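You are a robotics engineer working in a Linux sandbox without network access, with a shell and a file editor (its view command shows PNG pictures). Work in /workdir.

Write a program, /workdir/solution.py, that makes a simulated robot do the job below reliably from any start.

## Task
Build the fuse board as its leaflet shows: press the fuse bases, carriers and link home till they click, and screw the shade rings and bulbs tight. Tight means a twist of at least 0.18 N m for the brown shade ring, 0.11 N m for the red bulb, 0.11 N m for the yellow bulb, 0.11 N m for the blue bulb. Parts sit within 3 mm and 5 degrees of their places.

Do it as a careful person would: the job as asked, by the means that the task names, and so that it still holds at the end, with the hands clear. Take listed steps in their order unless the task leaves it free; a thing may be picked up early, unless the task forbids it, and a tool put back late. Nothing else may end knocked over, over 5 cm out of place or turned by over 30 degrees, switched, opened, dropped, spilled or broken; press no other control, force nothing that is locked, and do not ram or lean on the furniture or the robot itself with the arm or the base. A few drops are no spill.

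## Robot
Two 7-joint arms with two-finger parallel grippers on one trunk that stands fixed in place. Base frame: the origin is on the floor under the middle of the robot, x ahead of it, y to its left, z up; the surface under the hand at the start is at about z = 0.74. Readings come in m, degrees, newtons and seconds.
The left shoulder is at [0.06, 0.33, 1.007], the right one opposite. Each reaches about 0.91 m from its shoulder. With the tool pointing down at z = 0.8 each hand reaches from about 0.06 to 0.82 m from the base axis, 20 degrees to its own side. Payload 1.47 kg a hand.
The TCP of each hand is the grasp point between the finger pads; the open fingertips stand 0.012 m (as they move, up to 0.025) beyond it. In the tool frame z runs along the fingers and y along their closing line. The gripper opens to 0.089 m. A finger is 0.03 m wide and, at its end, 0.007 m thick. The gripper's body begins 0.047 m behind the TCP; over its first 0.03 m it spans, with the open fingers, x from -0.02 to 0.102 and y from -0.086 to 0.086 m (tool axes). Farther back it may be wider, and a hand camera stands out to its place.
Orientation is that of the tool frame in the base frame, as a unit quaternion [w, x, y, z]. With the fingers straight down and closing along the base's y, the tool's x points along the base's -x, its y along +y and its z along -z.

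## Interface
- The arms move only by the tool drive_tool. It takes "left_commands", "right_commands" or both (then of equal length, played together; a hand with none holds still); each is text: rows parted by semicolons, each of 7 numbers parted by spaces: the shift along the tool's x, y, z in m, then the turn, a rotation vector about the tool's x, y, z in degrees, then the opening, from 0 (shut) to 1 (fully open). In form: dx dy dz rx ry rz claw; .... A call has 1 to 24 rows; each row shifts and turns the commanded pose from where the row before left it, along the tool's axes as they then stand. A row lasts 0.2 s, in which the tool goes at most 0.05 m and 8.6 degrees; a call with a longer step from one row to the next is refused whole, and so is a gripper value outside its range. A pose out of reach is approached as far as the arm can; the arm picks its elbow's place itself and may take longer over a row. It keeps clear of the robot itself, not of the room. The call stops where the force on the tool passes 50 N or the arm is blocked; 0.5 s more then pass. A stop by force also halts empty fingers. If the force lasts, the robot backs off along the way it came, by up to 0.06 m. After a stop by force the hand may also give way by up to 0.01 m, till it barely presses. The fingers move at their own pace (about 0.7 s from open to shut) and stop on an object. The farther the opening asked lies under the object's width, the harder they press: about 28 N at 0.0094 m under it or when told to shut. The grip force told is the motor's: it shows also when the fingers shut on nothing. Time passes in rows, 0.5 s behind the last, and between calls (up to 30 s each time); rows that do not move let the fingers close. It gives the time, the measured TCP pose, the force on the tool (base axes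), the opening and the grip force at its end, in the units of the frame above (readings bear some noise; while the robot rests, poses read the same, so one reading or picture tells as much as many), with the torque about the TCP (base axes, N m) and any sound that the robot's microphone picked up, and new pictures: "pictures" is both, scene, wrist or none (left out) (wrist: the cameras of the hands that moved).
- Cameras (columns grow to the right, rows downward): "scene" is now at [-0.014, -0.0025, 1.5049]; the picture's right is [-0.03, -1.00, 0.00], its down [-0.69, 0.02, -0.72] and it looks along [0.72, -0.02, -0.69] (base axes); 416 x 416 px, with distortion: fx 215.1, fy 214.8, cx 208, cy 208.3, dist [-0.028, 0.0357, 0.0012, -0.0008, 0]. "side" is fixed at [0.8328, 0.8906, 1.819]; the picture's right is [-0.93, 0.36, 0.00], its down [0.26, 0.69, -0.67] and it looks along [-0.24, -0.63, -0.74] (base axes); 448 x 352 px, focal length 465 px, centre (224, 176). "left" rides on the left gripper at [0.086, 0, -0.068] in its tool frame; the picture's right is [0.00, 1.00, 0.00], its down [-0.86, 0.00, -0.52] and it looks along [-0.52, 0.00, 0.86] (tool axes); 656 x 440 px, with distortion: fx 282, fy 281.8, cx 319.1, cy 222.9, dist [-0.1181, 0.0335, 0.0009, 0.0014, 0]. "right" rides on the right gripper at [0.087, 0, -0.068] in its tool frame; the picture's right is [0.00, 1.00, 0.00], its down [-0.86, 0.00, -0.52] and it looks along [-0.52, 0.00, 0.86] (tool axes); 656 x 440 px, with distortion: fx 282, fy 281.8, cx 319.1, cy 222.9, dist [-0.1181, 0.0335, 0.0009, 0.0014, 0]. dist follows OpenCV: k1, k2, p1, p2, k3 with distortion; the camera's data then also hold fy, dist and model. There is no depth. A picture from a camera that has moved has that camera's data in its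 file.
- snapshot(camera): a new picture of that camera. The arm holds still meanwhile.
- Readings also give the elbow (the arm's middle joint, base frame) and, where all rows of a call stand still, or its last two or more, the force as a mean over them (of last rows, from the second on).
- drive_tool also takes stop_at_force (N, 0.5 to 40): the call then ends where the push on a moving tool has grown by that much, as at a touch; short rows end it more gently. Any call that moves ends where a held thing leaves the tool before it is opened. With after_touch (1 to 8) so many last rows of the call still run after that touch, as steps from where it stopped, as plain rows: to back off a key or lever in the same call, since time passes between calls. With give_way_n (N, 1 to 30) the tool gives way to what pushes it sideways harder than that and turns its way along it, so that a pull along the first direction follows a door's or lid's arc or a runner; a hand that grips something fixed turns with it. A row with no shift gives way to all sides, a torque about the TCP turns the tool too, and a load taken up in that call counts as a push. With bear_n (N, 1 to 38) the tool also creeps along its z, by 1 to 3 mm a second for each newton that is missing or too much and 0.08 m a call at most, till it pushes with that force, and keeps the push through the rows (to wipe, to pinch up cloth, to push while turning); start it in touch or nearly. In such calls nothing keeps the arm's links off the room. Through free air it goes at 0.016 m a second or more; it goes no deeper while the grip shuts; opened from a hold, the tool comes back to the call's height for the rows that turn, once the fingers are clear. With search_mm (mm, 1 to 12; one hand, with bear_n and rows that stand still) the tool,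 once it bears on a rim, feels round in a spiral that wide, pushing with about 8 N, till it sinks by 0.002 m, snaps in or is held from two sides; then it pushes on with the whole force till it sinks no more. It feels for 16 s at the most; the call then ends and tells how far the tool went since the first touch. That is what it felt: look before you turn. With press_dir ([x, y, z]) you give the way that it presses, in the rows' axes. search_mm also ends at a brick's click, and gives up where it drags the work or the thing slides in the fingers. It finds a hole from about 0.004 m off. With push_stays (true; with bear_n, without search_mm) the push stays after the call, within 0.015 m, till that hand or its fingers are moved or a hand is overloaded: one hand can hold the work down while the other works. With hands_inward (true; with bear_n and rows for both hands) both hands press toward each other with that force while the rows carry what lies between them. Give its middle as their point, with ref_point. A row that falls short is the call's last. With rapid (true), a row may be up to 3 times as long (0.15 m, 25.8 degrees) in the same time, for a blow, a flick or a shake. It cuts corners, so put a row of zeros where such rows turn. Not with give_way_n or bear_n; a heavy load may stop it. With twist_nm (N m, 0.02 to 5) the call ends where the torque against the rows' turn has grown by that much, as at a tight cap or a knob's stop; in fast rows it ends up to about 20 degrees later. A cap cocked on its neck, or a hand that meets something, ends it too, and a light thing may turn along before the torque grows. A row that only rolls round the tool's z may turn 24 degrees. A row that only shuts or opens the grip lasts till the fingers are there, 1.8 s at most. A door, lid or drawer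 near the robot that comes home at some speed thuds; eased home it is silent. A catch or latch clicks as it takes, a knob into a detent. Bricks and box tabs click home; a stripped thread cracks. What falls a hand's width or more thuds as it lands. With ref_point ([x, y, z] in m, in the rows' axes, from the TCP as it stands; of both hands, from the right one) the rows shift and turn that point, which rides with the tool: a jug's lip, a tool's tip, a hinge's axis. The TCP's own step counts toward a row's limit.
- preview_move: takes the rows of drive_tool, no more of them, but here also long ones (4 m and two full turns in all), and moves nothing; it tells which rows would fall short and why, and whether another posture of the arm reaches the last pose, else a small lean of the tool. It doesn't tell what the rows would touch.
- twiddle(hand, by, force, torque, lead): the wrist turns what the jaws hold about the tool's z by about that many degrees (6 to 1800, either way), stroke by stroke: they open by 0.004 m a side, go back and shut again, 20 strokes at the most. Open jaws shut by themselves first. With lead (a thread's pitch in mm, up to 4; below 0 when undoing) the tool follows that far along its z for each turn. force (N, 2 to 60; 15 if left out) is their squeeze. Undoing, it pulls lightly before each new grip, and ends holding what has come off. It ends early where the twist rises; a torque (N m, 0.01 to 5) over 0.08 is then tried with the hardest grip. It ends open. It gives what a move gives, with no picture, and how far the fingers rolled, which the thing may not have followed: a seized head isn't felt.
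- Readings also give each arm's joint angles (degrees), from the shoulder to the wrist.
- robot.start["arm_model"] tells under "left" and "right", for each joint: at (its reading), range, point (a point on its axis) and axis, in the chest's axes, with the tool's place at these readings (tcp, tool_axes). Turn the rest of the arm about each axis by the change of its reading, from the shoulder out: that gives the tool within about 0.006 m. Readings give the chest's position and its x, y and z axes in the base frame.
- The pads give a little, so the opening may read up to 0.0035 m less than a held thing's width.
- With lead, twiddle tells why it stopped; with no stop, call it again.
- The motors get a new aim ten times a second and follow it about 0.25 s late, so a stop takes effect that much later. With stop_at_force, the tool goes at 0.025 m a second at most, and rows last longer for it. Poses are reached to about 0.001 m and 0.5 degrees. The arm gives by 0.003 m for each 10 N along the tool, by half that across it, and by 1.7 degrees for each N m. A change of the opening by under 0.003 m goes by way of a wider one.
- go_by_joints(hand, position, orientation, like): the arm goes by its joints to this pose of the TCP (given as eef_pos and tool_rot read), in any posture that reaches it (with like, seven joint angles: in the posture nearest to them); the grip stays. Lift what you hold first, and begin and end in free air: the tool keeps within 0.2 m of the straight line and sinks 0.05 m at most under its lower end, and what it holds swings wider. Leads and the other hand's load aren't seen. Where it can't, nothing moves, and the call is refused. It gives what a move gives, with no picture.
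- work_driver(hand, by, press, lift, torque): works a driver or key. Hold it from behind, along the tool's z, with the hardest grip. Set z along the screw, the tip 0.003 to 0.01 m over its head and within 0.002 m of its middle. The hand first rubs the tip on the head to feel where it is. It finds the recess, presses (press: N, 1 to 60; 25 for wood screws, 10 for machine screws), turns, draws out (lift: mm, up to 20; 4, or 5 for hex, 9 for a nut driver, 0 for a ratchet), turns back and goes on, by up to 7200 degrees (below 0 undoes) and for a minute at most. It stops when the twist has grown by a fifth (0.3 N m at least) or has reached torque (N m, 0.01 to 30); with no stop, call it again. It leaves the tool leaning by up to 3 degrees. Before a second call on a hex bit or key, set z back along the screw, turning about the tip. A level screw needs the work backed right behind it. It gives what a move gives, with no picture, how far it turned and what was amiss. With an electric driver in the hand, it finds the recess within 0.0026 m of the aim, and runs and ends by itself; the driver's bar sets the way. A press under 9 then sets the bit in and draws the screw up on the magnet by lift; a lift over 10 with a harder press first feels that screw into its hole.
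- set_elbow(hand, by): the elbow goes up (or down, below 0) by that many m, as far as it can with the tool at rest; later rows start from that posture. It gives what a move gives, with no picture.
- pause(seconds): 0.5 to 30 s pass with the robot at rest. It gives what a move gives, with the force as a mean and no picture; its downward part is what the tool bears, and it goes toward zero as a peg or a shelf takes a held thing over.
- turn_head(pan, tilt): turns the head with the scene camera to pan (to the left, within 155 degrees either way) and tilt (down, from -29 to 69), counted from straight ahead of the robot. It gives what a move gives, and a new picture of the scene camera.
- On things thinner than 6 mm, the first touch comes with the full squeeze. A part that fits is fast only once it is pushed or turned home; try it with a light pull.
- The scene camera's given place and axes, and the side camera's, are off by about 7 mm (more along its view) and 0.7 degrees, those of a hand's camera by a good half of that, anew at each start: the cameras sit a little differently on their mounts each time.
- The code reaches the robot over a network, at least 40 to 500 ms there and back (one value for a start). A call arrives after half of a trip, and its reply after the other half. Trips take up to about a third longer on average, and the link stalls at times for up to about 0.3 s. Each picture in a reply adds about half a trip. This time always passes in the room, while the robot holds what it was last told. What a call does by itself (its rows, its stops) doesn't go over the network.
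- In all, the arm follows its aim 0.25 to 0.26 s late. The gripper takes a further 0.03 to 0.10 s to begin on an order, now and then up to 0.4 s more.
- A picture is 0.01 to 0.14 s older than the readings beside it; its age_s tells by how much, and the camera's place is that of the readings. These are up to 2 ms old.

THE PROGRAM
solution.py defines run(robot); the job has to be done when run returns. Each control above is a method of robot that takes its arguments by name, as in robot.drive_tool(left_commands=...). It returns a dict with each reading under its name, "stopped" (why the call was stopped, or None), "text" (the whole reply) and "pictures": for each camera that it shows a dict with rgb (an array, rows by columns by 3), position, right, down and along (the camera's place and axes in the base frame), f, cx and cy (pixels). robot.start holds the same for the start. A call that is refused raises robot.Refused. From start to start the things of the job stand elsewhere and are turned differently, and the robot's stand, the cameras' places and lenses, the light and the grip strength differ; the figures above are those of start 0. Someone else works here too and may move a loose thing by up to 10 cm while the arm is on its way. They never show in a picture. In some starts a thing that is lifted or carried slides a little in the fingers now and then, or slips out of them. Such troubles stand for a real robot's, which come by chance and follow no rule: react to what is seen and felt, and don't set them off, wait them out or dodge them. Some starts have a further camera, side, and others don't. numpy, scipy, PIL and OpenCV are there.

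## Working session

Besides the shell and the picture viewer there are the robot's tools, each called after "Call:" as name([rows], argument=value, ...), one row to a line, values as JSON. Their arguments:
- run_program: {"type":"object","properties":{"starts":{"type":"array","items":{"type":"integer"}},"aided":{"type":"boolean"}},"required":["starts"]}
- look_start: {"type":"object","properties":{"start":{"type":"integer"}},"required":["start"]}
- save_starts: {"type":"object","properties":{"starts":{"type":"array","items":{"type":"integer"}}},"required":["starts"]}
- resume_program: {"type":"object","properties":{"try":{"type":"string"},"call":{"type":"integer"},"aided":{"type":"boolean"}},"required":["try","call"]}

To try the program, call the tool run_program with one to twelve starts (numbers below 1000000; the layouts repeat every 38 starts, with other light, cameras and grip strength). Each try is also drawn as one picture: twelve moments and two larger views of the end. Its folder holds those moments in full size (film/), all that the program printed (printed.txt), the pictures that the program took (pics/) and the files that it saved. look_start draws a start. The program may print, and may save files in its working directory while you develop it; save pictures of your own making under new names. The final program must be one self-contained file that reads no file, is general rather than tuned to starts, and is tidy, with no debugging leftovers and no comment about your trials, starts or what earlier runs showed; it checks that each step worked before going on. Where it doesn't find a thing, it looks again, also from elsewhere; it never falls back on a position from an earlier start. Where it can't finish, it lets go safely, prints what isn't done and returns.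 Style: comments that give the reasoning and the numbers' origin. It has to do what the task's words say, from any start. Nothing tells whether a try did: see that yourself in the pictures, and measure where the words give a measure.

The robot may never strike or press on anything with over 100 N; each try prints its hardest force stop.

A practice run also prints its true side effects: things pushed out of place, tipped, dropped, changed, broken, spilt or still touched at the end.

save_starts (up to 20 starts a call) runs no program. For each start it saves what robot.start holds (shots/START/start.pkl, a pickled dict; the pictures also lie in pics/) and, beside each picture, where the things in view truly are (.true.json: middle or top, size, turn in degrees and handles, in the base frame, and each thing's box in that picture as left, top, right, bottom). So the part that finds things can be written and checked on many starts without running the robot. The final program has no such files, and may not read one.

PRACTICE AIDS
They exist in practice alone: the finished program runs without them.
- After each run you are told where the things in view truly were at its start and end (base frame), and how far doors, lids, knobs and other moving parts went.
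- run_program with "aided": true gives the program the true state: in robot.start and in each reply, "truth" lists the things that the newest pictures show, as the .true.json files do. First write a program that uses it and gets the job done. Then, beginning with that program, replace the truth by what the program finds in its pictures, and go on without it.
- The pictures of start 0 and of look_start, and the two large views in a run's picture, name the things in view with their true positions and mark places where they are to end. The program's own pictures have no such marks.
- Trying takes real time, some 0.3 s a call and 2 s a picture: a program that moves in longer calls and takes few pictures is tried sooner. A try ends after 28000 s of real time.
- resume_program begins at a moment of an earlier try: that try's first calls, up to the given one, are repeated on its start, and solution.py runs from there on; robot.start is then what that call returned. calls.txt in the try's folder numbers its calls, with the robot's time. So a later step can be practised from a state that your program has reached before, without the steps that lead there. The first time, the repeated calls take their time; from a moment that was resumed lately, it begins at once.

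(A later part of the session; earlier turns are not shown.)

View /workdir/runs/023_start12/film.png

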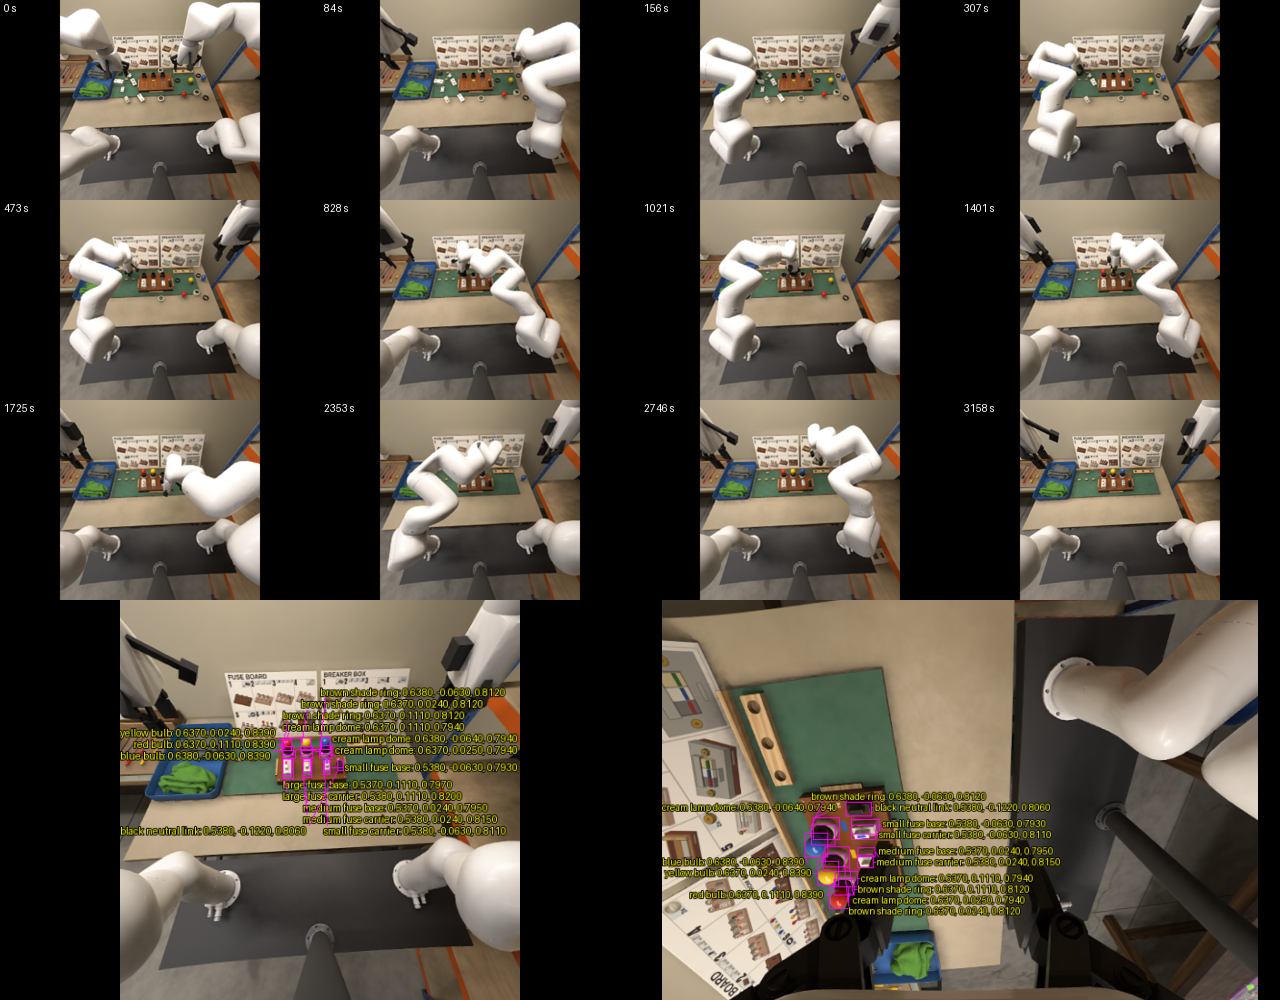

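```bash
cd /workdir; grep -v found runs/023_start12/notes.txt | grep -v STOP | cut -c1-200 | head -230
```

```text
80 move large fuse base left 40.00 0.00 0.00 False 0.04
84 confirm 0.87 (0.34 0.08)
87 gap 0.00
93 grip 0.71 [ 0.67 -0.    0.8 ] [ 0.   -0.15  0.01]
95 lowered [0.22 0.11 1.95] [-0.2  0.3  1. ]
96 pressed [ 0.02 -0.29  0.65] [-5.1  1.7 10.3] 1
102 board 0.98 [ 0.25 -0.17  0.  ] 0.05
102 seat 0.79 [-0.46 -0.24  1.07] 0.34
102 move medium fuse base right 70.00 10.74 0.00 False 0.11
108 confirm 0.07 (1.24 0.58)
PRINT Trying again: the medium fuse base is not where it was
121 move medium fuse base right 70.00 0.00 0.00 False 0.01
126 confirm 0.72 (0.49 0.17)
129 gap 0.20
134 grip 0.76 [ 0.15 -0.08 -0.48] [ 0.01 -0.26 -0.  ]
136 lowered [ 0.13 -0.01  1.66] [ 0.1 -0.3  0.5]
137 pressed [-0.07  0.19  0.46] [-6.3 -2.4 13. ] 1
142 board 0.94 [-0.37  0.16  0.  ] -0.09
142 seat 0.88 [-0.29  0.06  0.91] 0.48
142 move small fuse base left 56.00 0.00 0.00 False 0.01
148 confirm 0.72 (0.22 0.18)
151 gap 0.00
156 grip 0.81 [-0.27 -0.01  0.23] [-0.    0.31  0.  ]
158 lowered [0.55 0.06 1.4 ] [1.1 0.8 1.6]
159 pressed [ 0.35 -0.04  0.5 ] [-5.1  3.1 12.2] 1
164 board 0.87 [ 0.16 -0.33  0.  ] 0.15
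164 seat 0.83 [-0.2   0.23  0.8 ] 0.46
164 move neutral link left 52.00 4.34 100.00 True 13.48
168 confirm 0.64 (0.53 0.66)
171 gap 0.20
177 grip 0.55 [-0.21 -0.    0.86] [-0.01  1.16  0.01]
179 down [ 0.3  -0.86  0.4 ]
181 move neutral link right 33.80 52.53 50.00 False 6.56
187 confirm 0.57 (0.66 0.57)
190 gap 0.10
197 grip 0.64 [-0.43 -0.06  0.1 ] [ 0.01  1.01 -0.01]
199 lowered [0.17 0.39 0.67] [ 1.1  0.4 -0.4]
206 board 0.90 [0.36 0.51 0.  ] -0.12
206 seat 0.54 [ 0.   -0.27  0.02] 0.32
206 move large fuse carrier left 14.00 1.98 0.00 False 0.03
212 confirm 0.78 (0.56 0.32)
215 gap -0.10
220 grip 0.69 [0.22 0.05 0.19] [-0.02 -1.34  0.04]
222 lowered [ 0.32 -0.02 13.2 ] [-0.8 -0.4  0.2]
223 searched [-0.78 -0.22  1.7 ] 0
224 pressed [-0.28 -0.32  1.3 ] [-3.9  1.9 11.4] 1
230 board 0.80 [-0.58 -0.27  0.  ] 0.08
230 seat 0.77 [ 0.2  -0.02  1.06] 0.95
230 move medium fuse carrier left 14.00 0.00 0.00 False 0.02
234 confirm 0.78 (0.29 0.26)
237 gap 0.00
242 grip 0.58 [-0.07  0.05 -0.23] [-0.01 -0.08  0.03]
244 lowered [0.37 0.11 8.01] [ 0.5 -0.4 -0.6]
245 pressed [0.57 0.11 4.01] [-2.8  2.7 11.6] 0
246 pressed [ 0.77 -0.29 -0.09] [-9.   3.5 19.2] 1
252 board 0.81 [0.3  0.13 0.  ] -0.06
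252 seat 0.81 [-0.04 -0.27  1.12] 0.21
252 move small fuse carrier left 33.80 5.73 100.00 True 11.27
257 confirm 0.74 (0.16 0.31)
260 gap 1.10
266 grip 0.71 [-0.2  -0.03  0.04] [-0.    0.32 -0.  ]
268 down [0.39 0.42 0.19]
270 move small fuse carrier left 14.00 46.22 0.00 False 1.76
275 confirm 0.69 (0.78 0.22)
278 gap 0.00
283 grip 0.62 [-0.48  0.02 -0.46] [-0.01  0.53  0.02]
285 lowered [0.58 0.26 8.94] [-0.1 -0.2 -0.2]
286 pressed [0.68 0.16 4.14] [-2.4  1.7 12.3] 0
287 pressed [ 0.98 -0.14  0.24] [-8.   3.9 21.8] 1
293 board 0.88 [ 0.5  -0.16  0.  ] -0.07
293 seat 0.66 [0.07 0.25 0.76] 0.22
293 move lamp dome right 57.20 10.00 10.00 False 1.15
299 confirm 0.79 (0.23 0.17)
302 gap -1.10
307 grip 0.68 [-0.63 -0.12 -0.06] [-0.01 -0.05 -0.  ]
309 lowered [ 1.14  0.8  25.17] [ 0.5  0.7 -0.1]
310 searched [-2.46 -1.2  12.37] 0
PRINT Trying again: the lamp dome did not go in
311 replan False 0.33
314 grip 0.63 [ 0.02 -0.05 -0.13] [-0.02 -9.85 -0.01]
PRINT Trying again: the lamp dome has slid too far in the fingers
314 replan True 4.99
319 grip 0.61 [-0.23 -0.08  0.19] [-0.02 -0.32 -0.01]
321 down [-0.03  0.22 -0.27]
323 move lamp dome left 57.20 0.00 0.00 False 0.00
328 confirm 0.84 (0.98 0.36)
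331 gap -1.30
336 grip 0.84 [ 0.41  0.03 -0.72] [ 0.02 -0.12  0.  ]
339 lowered [-0.49  0.19 22.87] [ 0.5 -0.4 -0.7]
340 searched [-2.99 -0.41  0.07] 0
346 board 0.89 [-1.55  0.08  0.  ] 0.18
346 seat 0.74 [ 0.02 -0.4  -0.38] 0.43
346 move lamp dome left 57.20 9.67 0.00 False 0.08
351 confirm 0.33 (4.05 0.22)
PRINT Trying again: the lamp dome is not where it was
363 move lamp dome left 57.20 0.00 0.00 False 0.00
367 confirm 0.78 (0.03 0.28)
370 gap -1.80
376 grip 0.87 [-0.1   0.    0.18] [-0.01 -0.35 -0.  ]
380 lowered [ 0.18 -0.07  0.37] [-0.5  0.1  0.9]
386 board 0.87 [0.43 0.49 0.  ] 0.14
386 seat 0.69 [ 0.1  -0.47  0.38] 0.43
386 move lamp dome right 57.20 0.00 0.00 False 0.00
392 confirm 0.75 (0.38 0.12)
395 gap -0.70
400 grip 0.79 [-0.56 -0.12 -0.21] [-0.01 -0.26 -0.  ]
404 lowered [0.3  0.57 0.55] [-0.6  0.7  0.2]
412 board 0.86 [-0.23  0.09  0.  ] -0.06
412 seat 0.70 [0.09 0.55 1.64] 0.62
412 move shade ring right 50.00 10.00 10.00 False 1.68
419 confirm 0.55 (0.33 0.14)
422 gap -0.90
428 grip 0.61 [-0.2  -0.1   0.15] [-0.    0.33 -0.  ]
430 lowered [-0.1   0.2   2.39] [ 0.6 -0.1  0.9]
431 start 11 False 0.02 [-1.7 -1.8  0.6]
433 strokes left 21 0.00
456 twists 300.00 -0.03 [-0.07  0.08  0.09  0.12  0.15  0.06  0.14  0.19  0.18] [-0.4 -0.3  0.8]
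476 twists 727.50 0.00 [-0.04  0.02  0.03  0.08  0.06  0.1   0.07  0.06  0.11] [ 1.4 -0.7  0.5]
486 twists 922.50 0.02 [-0.18  0.24  0.39] [ 2.5 -1.7  0.2]
487 turned 1005.00 61.60
491 board 0.88 [0.03 0.03 0.  ] 0.01
491 seat 0.54 [-0.13  0.01  0.66] 0.46
491 move shade ring right 50.00 10.00 10.00 False 1.18
497 confirm 0.62 (0.60 0.04)
500 gap -1.50
506 grip 0.61 [ 0.71 -0.06  0.7 ] [ 0.01 -0.1   0.  ]
508 lowered [0.22 0.21 2.16] [-0.5  0.  -0.4]
509 start 14 False 0.01 [ 1.8  3.1 -2.4]
511 strokes left 21 0.00
534 twists 300.00 -0.02 [-0.04  0.09  0.09  0.09  0.08  0.1   0.17  0.11  0.1 ] [0.6 0.5 0.5]
558 twists 892.50 0.02 [-0.05  0.05  0.01  0.06  0.05  0.03  0.08  0.09  0.1 ] [ 0.8 -0.3  0.6]
563 twists 960.00 0.03 [-0.4   0.55] [ 1.2 -0.9  0.7]
564 turned 1005.00 61.50
568 board 0.97 [ 0.15 -0.17 -0.  ] 0.10
568 seat 0.55 [-0.12  0.14  0.56] 0.35
568 move shade ring right 50.00 10.00 10.00 False 1.18
573 confirm 0.62 (0.96 0.12)
576 gap -0.10
581 grip 0.76 [ 0.27 -0.11  0.51] [-0.   -0.27 -0.  ]
583 lowered [ 0.01 -0.02  1.86] [ 0.6  0.4 -0.7]
584 start 12 False -0.01 [-1.8  0.7  3.2]
586 strokes right 21 0.00
611 twists 450.00 0.01 [-0.08  0.06  0.05  0.1   0.1   0.09  0.12  0.11  0.12] [ 0.2  0.6 -0.9]
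626 twists 847.50 0.05 [-0.17  0.29  0.29  0.49] [ 1.1 -0.6  0.7]
627 turned 997.50 62.10
631 board 0.89 [-0.17 -0.16 -0.  ] -0.20
631 seat 0.49 [-0.05  0.17  0.31] 0.46
631 move red bulb left 44.00 0.00 0.00 False 0.01
637 confirm 0.77 (1.20 0.02)
640 gap 0.40
646 grip 0.69 [ 0.24 -0.09 -0.04] [ 0.17 -0.78 -0.  ]
648 lowered [-0.14 -0.76  1.05] [-1.7 -0.6  0.8]
649 start 10 False -0.02 [ 0.2 -2.4 -0.5]
651 strokes left 21 0.00
680 twists 750.00 0.00 [-0.19  0.18  0.19  0.18  0.55] [ 0.2 -0.1 -0.1]
681 turned 825.00 55.40
685 board 0.90 [-0.06  0.3  -0.  ] 0.03
685 seat 0.69 [-0.01  0.02  1.3 ] 0.02
685 move yellow bulb right 44.00 10.00 10.00 False 0.17
690 confirm 0.70 (0.37 0.05)
693 gap 0.20
698 grip 0.59 [ 0.31 -0.04 -0.04] [-0.45 -0.48  0.08]
700 lowered [ 0.45 -0.15  1.07] [-0.3 -2.5  0.6]
701 start 10 False 0.01 [ 3.  -1.2 -0.8]
703 strokes left 21 0.00
732 twists 750.00 0.03 [-0.19  0.18  0.17  0.5 ] [ 1.   0.  -0.1]
733 turned 825.00 55.50
737 board 0.89 [ 0.33 -0.09 -0.  ] 0.17
737 seat 0.78 [-1.69  0.01  3.15] 0.13
PRINT Trying again: the yellow bulb does not look seated
852 strokes left 21 0.00
860 twists 0.00 0.01 [-0.19  0.18  0.34] [-0.5 -0.9  0.5]
861 turned 45.00 55.90
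865 board 0.93 [ 0.1   0.23 -0.  ] -0.14
865 seat 0.83 [-1.69 -0.04  3.14] 0.13
PRINT Trying again: the yellow bulb does not look seated
877 strokes left 21 0.00
885 twists 0.00 0.01 [-0.16  0.23  0.29  0.35] [-0.2  0.2  0.5]
886 turned 45.00 55.70
890 board 0.91 [-0.53  0.02 -0.  ] 0.07
890 seat 0.76 [-1.67  0.04  3.15] 0.11
PRINT Trying again: the yellow bulb does not look seated
954 strokes left 21 0.00
963 twists 0.00 -0.02 [-0.11  0.2   0.21  0.24  0.57] [ 0.5 -0.3 -0.1]
964 turned 45.00 55.70
968 board 0.91 [ 0.21 -0.34 -0.  ] -0.02
968 seat 0.82 [-1.67  0.17  2.98] 0.18
PRINT Trying again: the yellow bulb does not look seated
980 strokes left 21 0.00
987 twists 0.00 -0.02 [-0.17  0.21  0.33] [ 0.2 -0.3  0. ]
988 turned 45.00 56.20
992 board 0.89 [ 0.39  0.08 -0.  ] -0.09
992 seat 0.83 [-1.7   0.1   3.12] 0.15
PRINT Trying again: the yellow bulb does not look seated
1054 gone blue bulb
1054 strokes left 21 0.00
1061 twists 0.00 -0.01 [-0.14  0.21  0.36] [ 0.1  0.3 -1.2]
1062 turned 45.00 56.20
1066 board 0.86 [-0.56  0.15 -0.  ] 0.08
1066 seat 0.78 [-1.65 -0.02  3.28] 0.07
PRINT Trying again: the yellow bulb does not look seated
1181 strokes left 21 0.00
1189 twists 0.00 0.01 [-0.18  0.2   0.42] [ 0.2 -0.9 -0.5]
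1190 turned 45.00 56.00
1194 board 0.89 [ 0.7   0.07 -0.  ] -0.12
1194 seat 0.82 [-1.7   0.04  3.2 ] 0.14
PRINT Trying again: the yellow bulb does not look seated
1206 strokes left 21 0.00
1213 twists 0.00 0.04 [-0.03  0.2   0.36] [ 0.7  0.  -0.5]
1214 turned 45.00 56.50
1218 board 0.91 [-0.04  0.05 -0.  ] 0.10
1218 seat 0.82 [-1.68 -0.07  3.27] 0.11
PRINT Trying again: the yellow bulb does not look seated
1282 strokes left 21 0.00
1290 twists 0.00 0.00 [-0.21  0.18  0.19  0.36] [-0.5 -0.3  0.8]
1291 turned 45.00 55.70
1295 board 0.90 [-0.16  0.49 -0.  ] 0.07
1295 seat 0.81 [-1.65 -0.07  3.2 ] 0.06
PRINT Trying again: the yellow bulb does not look seated
1357 strokes left 21 0.00
1364 twists 0.00 0.03 [-0.19  0.19  0.35] [ 0.4 -2.8 -0.7]
1365 turned 45.00 56.30
1369 board 0.91 [ 0.06 -0.44 -0.  ] -0.13
1369 seat 0.80 [-1.66  0.06  3.05] 0.11
PRINT Trying again: the yellow bulb does not look seated
1484 move blue bulb right 44.00 10.00 10.00 False 0.17
1489 confirm 0.69 (0.56 0.01)
1492 gap 0.10
1497 grip 0.62 [ 0.07 -0.24 -0.18] [-0.22 -0.32 -0.04]
1499 lowered [ 0.39 -0.18  0.4 ] [0.8 0.5 0.2]
```

```bash
cd /workdir; grep -v STOP runs/023_start5/notes.txt | cut -c1-200 | head -110; echo; grep -v STOP runs/023_start27/notes.txt | grep -v found | cut -c1-200 | sed -n 18,50p
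```

```text
80 found large fuse base 0.81 [561.95 300.91 767.68] 0.00
80 found red bulb 0.93 [ 477.6  -357.04  777.57] 0.00
80 found yellow bulb 0.84 [ 760.6  -423.92  776.79] 0.70
80 found blue bulb 0.97 [ 448.22 -273.98  777.23] 0.00
80 found medium fuse base 0.83 [562.85 219.75 765.72] 0.00
80 found large fuse carrier 0.83 [460.9   31.2  758.41] 0.00
80 found small fuse base 0.75 [563.09 355.   763.62] 0.00
80 found medium fuse carrier 0.83 [460.76 268.77 759.18] 0.00
80 found small fuse carrier 0.71 [462.08 183.3  752.62] 106.48
80 found lamp dome 0.89 [ 587.45 -379.99  764.42] 0.00
80 found lamp dome 0.86 [ 521.32 -205.09  763.94] 0.00
80 found lamp dome 0.80 [ 461.04 -118.1   751.99] 0.00
80 found neutral link 0.77 [786.91 335.73 761.95] 105.39
80 found shade ring 0.77 [785.26  62.41 757.49] 0.00
80 found shade ring 0.79 [ 612.26 -221.05  758.45] 0.00
80 found shade ring 0.80 [ 711.31 -200.13  758.18] 0.00
80 move large fuse base left 40.00 0.00 0.00 False 0.04
84 confirm 0.84 (0.16 0.04)
87 gap -0.10
92 grip 0.73 [-0.48  0.13  0.63] [0.02 0.14 0.05]
94 lowered [-0.09 -0.7   2.05] [-0.3 -0.1  0.8]
95 pressed [ 0.01 -0.3   0.85] [-2.5  2.4 10.9] 1
102 board 0.92 [ 0.37 -0.6   0.  ] 0.04
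102 seat 0.76 [-0.36  0.    0.82] 0.55
102 move medium fuse base left 70.00 0.00 0.00 False 0.01
108 confirm 0.80 (0.72 0.14)
111 gap -0.10
117 grip 0.78 [-0.11  0.02  1.12] [-0.01  0.17  0.01]
119 lowered [0.64 0.24 9.48] [-0.4  0.9 -1. ]
120 searched [-0.26  0.24  1.18] 1
125 board 0.88 [-0.59  0.74 -0.  ] 0.01
125 seat 0.88 [-0.19  0.09  0.73] 0.30
125 move small fuse base left 56.00 0.00 0.00 False 0.01
129 confirm 0.75 (0.48 0.11)
132 gap 0.10
137 grip 0.77 [-0.36  0.03  0.61] [-0.    0.39  0.  ]
139 lowered [0.02 0.55 1.74] [-0.6 -0.3  0.6]
140 pressed [0.22 0.15 0.64] [-5.5  5.  10.9] 1
145 board 0.84 [-0.1 -0.1 -0. ] 0.06
145 seat 0.83 [-0.2   0.23  0.71] 0.33
145 move neutral link left 6.00 16.49 90.00 True 21.49
149 confirm 0.52 (0.39 0.21)
PRINT Trying again: the fingers did not get hold of the neutral link
165 found neutral link 0.80 [787.48 335.84 762.41] 103.19
165 move neutral link left 6.00 17.70 90.00 True 21.57
169 confirm 0.62 (0.27 0.32)
172 gap 1.50
PRINT Trying again: the neutral link slipped out of the fingers
286 move large fuse carrier left 14.00 0.00 0.00 False 0.02
290 confirm 0.78 (0.54 0.33)
293 gap 0.50
298 grip 0.56 [ 0.09  0.11 -0.17] [ 0.01 -0.92  0.04]
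300 lowered [0.45 0.28 9.57] [-0.6 -0.9  0.6]
301 searched [ 0.95 -0.32  0.57] 1
309 board 0.73 [ 0.55 -0.44  0.  ] -0.04
309 seat 0.76 [0.29 0.47 0.62] 0.31
309 move medium fuse carrier left 14.00 0.00 0.00 False 0.02
313 confirm 0.73 (0.64 0.31)
316 gap 0.20
321 grip 0.48 [-0.    0.11  0.24] [0.03 0.13 0.01]
323 lowered [-0.07 -0.13  9.06] [ 0.4 -0.4 -1.7]
324 searched [-0.17  0.37  0.86] 1
329 board 0.84 [-0.28 -0.05  0.  ] -0.06
329 seat 0.78 [-0.05  0.18  1.37] 0.55
329 move small fuse carrier right 52.00 46.48 60.00 True 9.78
336 confirm 0.62 (0.18 0.27)
339 gap 0.00
343 grip 0.64 [-0.58  0.04 -0.24] [-0.01 -0.25  0.01]
345 down [1.48 0.43 0.65]
347 move small fuse carrier left 14.00 46.22 0.00 False 1.76
352 confirm 0.70 (1.48 0.34)
355 gap -0.20
360 grip 0.56 [-0.24  0.11 -0.21] [0.   0.27 0.03]
362 lowered [-0.25  0.29 11.31] [ 0.1 -0.2  0.5]
363 searched [-0.85  0.49  1.31] 0
364 pressed [-0.45  0.49 -0.39] [-7.2  4.6 11. ] 1
370 board 0.87 [ 0.57 -0.25  0.  ] -0.10
370 seat 0.64 [0.11 0.47 0.84] 0.16
522 gone yellow bulb
522 found yellow bulb 0.81 [ 759.85 -423.28  776.99] 0.00
572 found neutral link 0.59 [708.83 191.7  769.66] 177.71
622 gone shade ring
622 found shade ring 0.58 [ 711.11 -199.96  758.41] 0.00
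723 found neutral link 0.62 [708.79 191.68 769.58] 177.78
874 gone red bulb
874 found red bulb 0.83 [ 477.5  -357.01  778.14] 0.00
924 found neutral link 0.55 [708.57 191.85 769.9 ] 178.05
1024 gone red bulb
1024 found red bulb 0.80 [ 477.12 -356.98  777.16] 0.00
1730 gone yellow bulb
1730 found yellow bulb 0.87 [ 760.08 -423.01  777.02] 0.00
1931 gone yellow bulb
1931 found yellow bulb 0.90 [ 759.3  -423.53  777.35] 0.00
1931 found neutral link 0.57 [708.91 191.65 769.59] 178.22
2133 gone yellow bulb
2133 found yellow bulb 0.87 [ 759.85 -423.43  777.13] 0.00
2133 found neutral link 0.54 [708.72 191.81 769.95] 177.88
2184 found neutral link 0.60 [708.92 191.5  769.61] 177.32
2234 gone yellow bulb
2234 found yellow bulb 0.87 [ 759.36 -423.39  777.24] 0.00
2284 gone red bulb
2284 found red bulb 0.79 [ 477.16 -356.97  777.03] 0.39
2334 gone yellow bulb
2334 found yellow bulb 0.92 [ 760.44 -423.44  776.96] 0.00
2334 found neutral link 0.62 [708.72 191.81 769.72] 177.74
2384 found neutral link 0.58 [709.26 191.49 769.32] 177.81
PRINT fast 6 calls 2385 cpu 519 MB 343 troubles 2

127 confirm 0.79 (0.12 0.23)
130 gap 0.20
136 grip 0.64 [-0.52 -0.06 -0.41] [-0.    0.57 -0.03]
138 lowered [0.29 0.18 1.98] [ 0.2 -0.9  1.4]
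139 pressed [ 0.49 -0.12  0.88] [-3.1 -1.5 10.6] 1
145 board 0.78 [-0.34 -0.3  -0.  ] -0.02
145 seat 0.78 [0.   0.41 0.43] 0.23
145 move neutral link left 33.80 30.00 30.00 False 3.63
152 confirm 0.64 (0.78 0.07)
155 gap 0.40
161 grip 0.68 [-11.17   0.    11.73] [ 0.   -4.78 -0.  ]
164 grip 0.65 [-0.09  0.01  0.11] [ 0.    0.21 -0.  ]
166 lowered [-0.45  0.47 -3.18] [-0.2  0.  -0.2]
167 pressed [ 0.95 -0.63 -4.48] [-2.4  2.4 10.6] 0
168 pressed [ 1.95 -0.53 -4.78] [-5.2  4.  21.8] 0
169 pressed [ 2.95 -1.13 -4.98] [-7.3  8.  31.2] 0
175 board 0.95 [0.38 0.14 0.  ] 0.08
175 seat 0.35 [ -1.33   1.73 -19.95] 0.38
175 move large fuse carrier left 53.30 10.00 10.00 False 1.94
179 confirm 0.84 (0.19 0.20)
182 gap -0.20
188 grip 0.77 [0.23 0.08 0.55] [-0.   -0.08  0.01]
190 lowered [0.57 0.   8.4 ] [ 1.1 -1.  -0.6]
191 pressed [0.87 0.2  4.  ] [-2.7  2.6 10.6] 0
192 pressed [ 1.07  0.1  -0.1 ] [-8.   3.1 22.8] 1
197 board 0.84 [ 0.33 -0.53  0.  ] -0.02
197 seat 0.70 [-0.03 -0.13  1.03] 0.38
197 move medium fuse carrier left 14.00 10.00 10.00 False 0.31
201 confirm 0.74 (0.53 0.14)
204 gap -0.10
209 grip 0.61 [0.03 0.07 0.35] [ 0.02 -0.6   0.  ]
211 lowered [ 0.32 -0.04 10.7 ] [-0.5  0.1 -0.3]
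212 searched [0.42 0.06 1.1 ] 1
```

```bash
cd /workdir; for s in 3 6 27; do echo == $s; grep -v STOP runs/023_start$s/notes.txt | grep -v -E "found|board|gap|twists|strokes" | cut -c1-160 | awk '/red bulb/{n++} n<3' | sed -n '10,200p' | grep -v -E "seat 0.[6-9]|confirm 0.[5-9]" ; done; cat tmp/q2.py
```

```text
== 3
164 lowered [ 0.04 -0.02  7.58] [ 0.  -0.6 -0.1]
165 searched [-0.36 -0.62  0.48] 1
170 move small fuse base left 27.00 2.70 10.00 False 0.24
183 grip 0.48 [-0.36 -0.05  0.28] [-0.01  0.13  0.01]
185 lowered [ 0.62  0.6  12.63] [-0.2 -0.3 -0.1]
186 searched [ 2.32 -0.3   3.63] 1
191 move neutral link left 52.00 14.38 90.00 True 14.08
204 grip 0.56 [-0.34 -0.05 -0.04] [ 0.01  1.16 -0.02]
206 down [ 0.19 -0.1   0.23]
208 move neutral link right 33.80 52.53 50.00 False 6.46
225 grip 0.55 [-0.15  0.01  0.43] [-0.01  0.45  0.01]
227 lowered [ 0.66  0.15 12.43] [-0.1  0.  -0.2]
228 searched [0.16 1.25 0.53] 1
236 seat 0.59 [ 0.04 -0.39 -0.21] 0.20
236 move large fuse carrier left 14.00 13.40 10.00 False 0.72
251 grip 0.69 [-0.07 -0.07  0.69] [-0.02 -0.73 -0.  ]
253 lowered [ 0.32 -0.27 13.24] [-0.4 -0.5  0.3]
254 searched [-2.38 -0.57  1.64] 1
259 move medium fuse carrier left 42.90 10.00 10.00 False 1.46
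271 grip 0.69 [ 0.59 -0.1   5.26] [-0.02  0.88  0.  ]
274 grip 0.69 [ 0.1  -0.07  0.01] [-0.02  0.19  0.  ]
276 lowered [ 0.14 -0.77  8.25] [ 0.7 -0.7  1.9]
277 pressed [ 0.74 -0.87  4.15] [-4.1  1.3 11.3] 0
278 pressed [ 0.84 -0.47 -0.05] [-8.6  3.8 21.1] 1
283 move small fuse carrier left 52.00 8.78 100.00 True 10.86
295 grip 0.55 [ 0.62 -0.13  0.37] [-0.    1.48 -0.  ]
297 down [-0.57 -0.22  0.94]
299 move small fuse carrier left 14.00 47.05 10.00 False 2.05
314 grip 0.59 [-0.49 -0.02 -0.41] [-0.02  0.3   0.  ]
316 lowered [0.11 0.58 8.9 ] [1.7 0.1 0.2]
317 pressed [0.91 0.28 4.  ] [-2.2  3.  11.4] 0
318 pressed [ 0.91 -0.12  0.1 ] [-8.9  6.2 21.5] 1
323 move lamp dome left 57.20 2.93 10.00 False 0.54
336 grip 0.67 [-0.14 -0.04 -0.2 ] [ 0.04  0.08 -0.01]
338 lowered [ 0.47 -0.57 24.71] [-0.5 -0.1  0.9]
339 searched [-2.13 -1.77  7.11] 0
PRINT Trying again: the lamp dome did not go in
341 replan False 0.70
347 grip 0.69 [-0.02 -0.05  0.01] [ 0.04  0.06 -0.01]
349 lowered [ 0.68  0.67 25.39] [-0.2 -0.3 -0.7]
350 searched [-1.32 -0.13  0.89] 0
355 move lamp dome left 57.20 20.00 20.00 False 1.70
368 grip 0.69 [-1.16 -0.15  0.69] [-0.01  4.27 -0.  ]
371 grip 0.76 [-0.45 -0.12  0.32] [-0.01  0.18 -0.  ]
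374 lowered [ 1.31 -0.09  7.75] [ 0.5 -0.2  0.4]
375 searched [-0.49  0.21  0.65] 0
380 move lamp dome right 57.20 10.00 10.00 False 1.09
395 grip 0.74 [-0.78 -0.04 -0.05] [-0.02 -0.03  0.  ]
398 lowered [1.15 1.14 8.38] [-0.9  0.3  0.3]
399 searched [-0.55 -0.06  0.58] 0
404 move shade ring left 50.00 17.22 20.00 False 1.81
419 grip 0.71 [ 1.14 -0.11  0.77] [ 0.01 -0.46  0.  ]
421 lowered [-0.23 -0.22 10.76] [-1.  -1.2 -0.3]
422 searched [-1.63 -0.02  2.26] 0
423 start 9 False -0.03 [ 1.  -4.4  1. ]
481 turned 997.50 62.00
486 seat 0.51 [-0.09 -0.09  0.78] 0.42
486 move shade ring right 50.00 20.00 20.00 False 2.98
500 grip 0.65 [ 0.16 -0.08  0.12] [ 0.   -0.08  0.  ]
502 lowered [-0.41 -0.46  2.41] [-0.1  0.6  1.6]
503 start 8 False -0.04 [-0.9 -1.4  0.7]
569 turned 1035.00 62.10
573 seat 0.49 [-0.11 -0.18  0.8 ] 0.50
573 move shade ring right 50.00 31.64 30.00 False 3.77
580 confirm 0.43 (2.20 0.03)
589 grip 0.55 [ 0.44 -0.08 -0.33] [ 0.  -1.5  0. ]
591 lowered [-0.08 -0.22  1.94] [-0.6  0.  -0.7]
592 start 16 False -0.02 [-2.4 -3.6  0.8]
642 turned 990.00 61.50
646 seat 0.42 [-0.11 -0.18  0.55] 0.30
646 move red bulb right 44.00 30.00 30.00 False 2.48
650 confirm 0.00 (0.00 0.00)
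PRINT Trying again: the red bulb is not where it was
== 6
116 lowered [-0.03 -0.3   2.09] [-0.5  0.5  0.4]
117 pressed [-0.53 -0.    0.99] [-5.5 -2.9 10. ] 1
122 move small fuse base left 56.00 0.00 0.00 False 0.01
136 grip 0.77 [ 0.53 -0.04  0.54] [ 0.03 -0.08 -0.03]
138 lowered [ 0.03 -0.21  9.66] [-0.4  0.6  0.5]
139 searched [-0.07  1.29  0.46] 1
144 move neutral link left 6.00 12.59 90.00 True 20.95
157 grip 0.33 [-0.14  0.05 -0.12] [ 0.01  0.24 -0.  ]
159 down [-0.52  0.61  3.61]
161 move neutral link right 33.80 62.53 40.00 False 6.53
177 grip 0.63 [0.24 0.03 0.63] [ 0.    0.75 -0.  ]
179 lowered [-0.47  0.4  12.43] [-0.5  0.9  1.5]
180 searched [-0.47  1.7   0.43] 1
187 move large fuse carrier left 14.00 36.61 10.00 False 1.61
203 grip 0.67 [-0.92  0.   -0.24] [-0.01  0.13  0.01]
205 lowered [-0.27  0.09  9.14] [ 0.4  1.4 -1.6]
206 searched [0.83 0.19 0.74] 1
212 move medium fuse carrier left 14.00 0.00 0.00 False 0.02
225 grip 0.49 [-0.09 -0.02 -0.22] [ 0.01  0.45 -0.02]
227 lowered [-0.01  0.25  9.77] [ 0.4 -0.2  0.4]
228 searched [-0.21  0.55  0.57] 1
234 move small fuse carrier left 33.80 26.29 30.00 False 3.38
248 grip 0.67 [-0.91  0.   -0.57] [-0.    0.08  0.  ]
250 lowered [ 0.91  0.11 12.31] [-0.2 -0.4  0. ]
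251 searched [-0.09  1.31  0.31] 1
256 move lamp dome left 57.20 0.00 0.00 False 0.00
269 grip 0.78 [-1.14  0.05 -0.56] [ 0.02  0.23 -0.  ]
273 lowered [-0.64 -0.41  0.58] [ 0.3 -0.7  0.2]
279 move lamp dome right 57.20 5.09 20.00 False 1.39
294 grip 0.67 [-0.55  0.1   0.23] [ 0.02 -0.29  0.01]
297 lowered [-0.63 -1.25 24.07] [1.7 1.2 0.7]
298 searched [0.67 0.15 0.77] 0
303 move lamp dome right 57.20 16.44 30.00 False 1.93
317 grip 0.71 [-0.12  0.11  0.31] [ 0.02 -0.61  0.01]
320 lowered [ 0.3  -0.53 13.03] [-0.7  0.2 -0.3]
321 searched [-1.    0.77  1.53] 0
326 move shade ring left 50.00 20.00 20.00 False 2.08
340 grip 0.65 [-0.49  0.04  0.38] [-0.   0.3 -0. ]
342 lowered [ 0.24 -0.24  2.42] [1.1 0.3 0.1]
343 start 11 False -0.02 [ 4.7 -0.1 -0.2]
402 turned 1012.50 62.40
406 seat 0.48 [-0.23  0.18  0.4 ] 0.45
406 move shade ring right 50.00 20.00 20.00 False 1.95
419 grip 0.69 [-0.33  0.07 -0.94] [-0.   -0.37 -0.  ]
421 lowered [-0.31 -0.32  2.19] [ 0.2 -0.3  0.4]
422 start 10 False -0.03 [-1.8 -0.8 -0.3]
482 turned 1035.00 61.60
487 seat 0.47 [-0.17  0.25  0.61] 0.48
487 move shade ring left 50.00 10.00 10.00 False 1.31
501 grip 0.59 [0.23 0.03 0.52] [-0.    0.73 -0.  ]
503 lowered [0.33 0.81 3.31] [-0.4 -0.1  1.1]
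504 searched [-0.47  0.71  3.51] 0
PRINT Trying again: the shade ring did not go in
505 replan False 0.64
508 grip 0.66 [-1.71  0.01  2.  ] [ 0.   -1.42  0.  ]
511 grip 0.67 [-0.02  0.   -0.02] [0.   0.08 0.  ]
513 lowered [ 0.2  -0.18 11.02] [0.  0.  0.1]
514 searched [-1.1   1.02  1.22] 0
515 start 10 False -0.03 [ 3.9 -2.4 -1.7]
568 turned 997.50 61.70
572 seat 0.46 [-0.09  0.08  0.52] 0.33
572 move red bulb right 44.00 30.00 30.00 False 1.80
576 confirm 0.00 (0.00 0.00)
PRINT Trying again: the red bulb is not where it was
== 27
116 lowered [-0.04 -0.69  2.41] [0.9 0.2 0.5]
117 pressed [ 0.06 -0.29  0.71] [-5.1  3.8 11.1] 1
122 move small fuse base right 27.00 0.00 0.00 False 0.67
136 grip 0.64 [-0.52 -0.06 -0.41] [-0.    0.57 -0.03]
138 lowered [0.29 0.18 1.98] [ 0.2 -0.9  1.4]
139 pressed [ 0.49 -0.12  0.88] [-3.1 -1.5 10.6] 1
145 move neutral link left 33.80 30.00 30.00 False 3.63
161 grip 0.68 [-11.17   0.    11.73] [ 0.   -4.78 -0.  ]
164 grip 0.65 [-0.09  0.01  0.11] [ 0.    0.21 -0.  ]
166 lowered [-0.45  0.47 -3.18] [-0.2  0.  -0.2]
167 pressed [ 0.95 -0.63 -4.48] [-2.4  2.4 10.6] 0
168 pressed [ 1.95 -0.53 -4.78] [-5.2  4.  21.8] 0
169 pressed [ 2.95 -1.13 -4.98] [-7.3  8.  31.2] 0
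175 seat 0.35 [ -1.33   1.73 -19.95] 0.38
175 move large fuse carrier left 53.30 10.00 10.00 False 1.94
188 grip 0.77 [0.23 0.08 0.55] [-0.   -0.08  0.01]
190 lowered [0.57 0.   8.4 ] [ 1.1 -1.  -0.6]
191 pressed [0.87 0.2  4.  ] [-2.7  2.6 10.6] 0
192 pressed [ 1.07  0.1  -0.1 ] [-8.   3.1 22.8] 1
197 move medium fuse carrier left 14.00 10.00 10.00 False 0.31
209 grip 0.61 [0.03 0.07 0.35] [ 0.02 -0.6   0.  ]
211 lowered [ 0.32 -0.04 10.7 ] [-0.5  0.1 -0.3]
212 searched [0.42 0.06 1.1 ] 1
217 move small fuse carrier left 52.00 25.66 80.00 True 11.24
229 grip 0.57 [-0.6   0.08  0.24] [-0.02 -0.36  0.03]
231 down [-0.23 -0.07  0.46]
233 move small fuse carrier right 14.00 46.22 0.00 False 1.76
252 grip 0.61 [ 0.33 -0.03  0.06] [-0.03  0.19  0.01]
254 lowered [0.45 0.68 8.11] [ 0.4 -0.4  1. ]
255 pressed [0.45 0.58 3.81] [-3.8 -1.1 10.2] 0
256 pressed [ 0.55  0.38 -0.09] [-9.2 -2.1 21.8] 1
264 move lamp dome left 57.20 0.00 0.00 False 0.20
279 grip 0.67 [-0.27  0.14  0.22] [ 0.01  0.13 -0.  ]
283 lowered [ 0.34 -0.67  0.6 ] [0.2 0.3 0.6]
289 move lamp dome right 57.20 10.00 10.00 False 0.46
303 grip 0.82 [-0.56 -0.01 -0.81] [ 0.01 -0.46 -0.  ]
306 lowered [ 1.24  1.12 22.74] [-0.2  0.1 -0.4]
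307 searched [-0.36 -0.48  0.24] 0
314 move lamp dome right 57.20 0.00 0.00 False 0.00
327 grip 0.84 [-0.2  -0.05 -0.08] [-0.01 -0.21 -0.  ]
331 lowered [0.51 0.78 3.22] [ 0.6  0.3 -0.4]
332 searched [-0.89 -0.12  0.22] 0
339 move shade ring left 50.00 0.00 0.00 False 0.90
354 grip 0.63 [0.4  0.07 0.07] [-0.01 -0.28 -0.  ]
356 lowered [0.04 0.34 1.48] [-0.3  0.4  0.7]
357 start 16 False 0.01 [ 3.3  1.5 -0.1]
401 turned 967.50 62.00
406 seat 0.52 [-0.1  -0.06  0.54] 0.38
406 move shade ring right 50.00 10.00 10.00 False 1.40
419 grip 0.68 [ 0.45 -0.01  0.43] [0.   0.09 0.  ]
421 lowered [0.4  0.32 2.09] [ 0.6  0.8 -1.5]
422 start 12 False -0.01 [-5.3 -1.3 -3.3]
473 turned 997.50 61.80
477 seat 0.52 [-0.08  0.12  0.31] 0.23
477 move shade ring right 50.00 10.00 10.00 False 1.80
491 grip 0.73 [ 0.06 -0.04  0.31] [-0.01  0.11  0.  ]
493 lowered [0.06 0.54 1.81] [-0.5 -1.1 -0.2]
494 start 10 False 0.07 [ 0.2 -0.7  0.6]
536 turned 1012.50 61.80
540 seat 0.46 [-0.13  0.24  0.35] 0.58
540 move red bulb right 44.00 20.00 20.00 False 0.66
547 confirm 0.14 (10.06 0.00)
PRINT Trying again: the red bulb is not where it was
exec(open('tmp/lib.py').read()); exec(open('tmp/ld.py').read())
K={k.name:k for k in kit()}; ims=[]
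for a in sys.argv[1:]:
    run,n,*nm=a.split(':'); v=load_v(run,n); d=v.d
    if d['held']: k=K[d['held'][0]]; pose=v.tool@inv(d['held'][1])
    else:
        ahead=origin(v.tool@shift(65*Z)); name,pose,_=min(d['parts'],key=lambda p:length(origin(p[1])-ahead)); k=K[name]
    im=zoom(v,k.shape,pose,110,2); cv2.putText(im,a,(4,16),0,0.55,(255,255,0),1); ims.append(im)
    if d['truth']:
        t=min([t for t in d['truth'] if t['name'].endswith(k.name)],key=lambda t:length(1000*np.array(t['centre'])-origin(pose)),default=None)
        if t: print(a,k.name,'true-exp (tool axes)',(1000*np.array(t['centre'])-origin(pose))@v.tool[:3,:3],'tilt',t['tilt'],'exp',lean(pose).round())
mosaic(ims,3)
```

```bash
cd /workdir; python3 tmp/q2.py 023_start0:598 023_start0:630 023_start3:650 023_start6:576 023_start27:547 023_start27:161 023_start27:164 023_start3:271 023_start12:737
```

```text
023_start0:598 red bulb true-exp (tool axes) [ 0.42 -0.03 -0.27] tilt 0 exp 2.0
023_start0:630 red bulb true-exp (tool axes) [ 0.27 -0.03  0.59] tilt 0 exp 0.0
023_start3:650 red bulb true-exp (tool axes) [ 1.44 -1.84  0.73] tilt 0 exp 0.0
023_start6:576 red bulb true-exp (tool axes) [0.34 0.97 0.53] tilt 0 exp 0.0
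023_start27:547 red bulb true-exp (tool axes) [ 0.06 -0.57  1.09] tilt 0 exp 0.0
023_start27:161 neutral link true-exp (tool axes) [-1.06  0.49 -0.56] tilt 3 exp 0.0
023_start27:164 neutral link true-exp (tool axes) [ 10.36  -0.26 -11.86] tilt 2 exp 0.0
023_start3:271 medium fuse carrier true-exp (tool axes) [0.32 0.16 4.34] tilt 0 exp 0.0
023_start12:737 medium fuse carrier true-exp (tool axes) [0.54 0.43 0.49] tilt 0 exp 0.0
```

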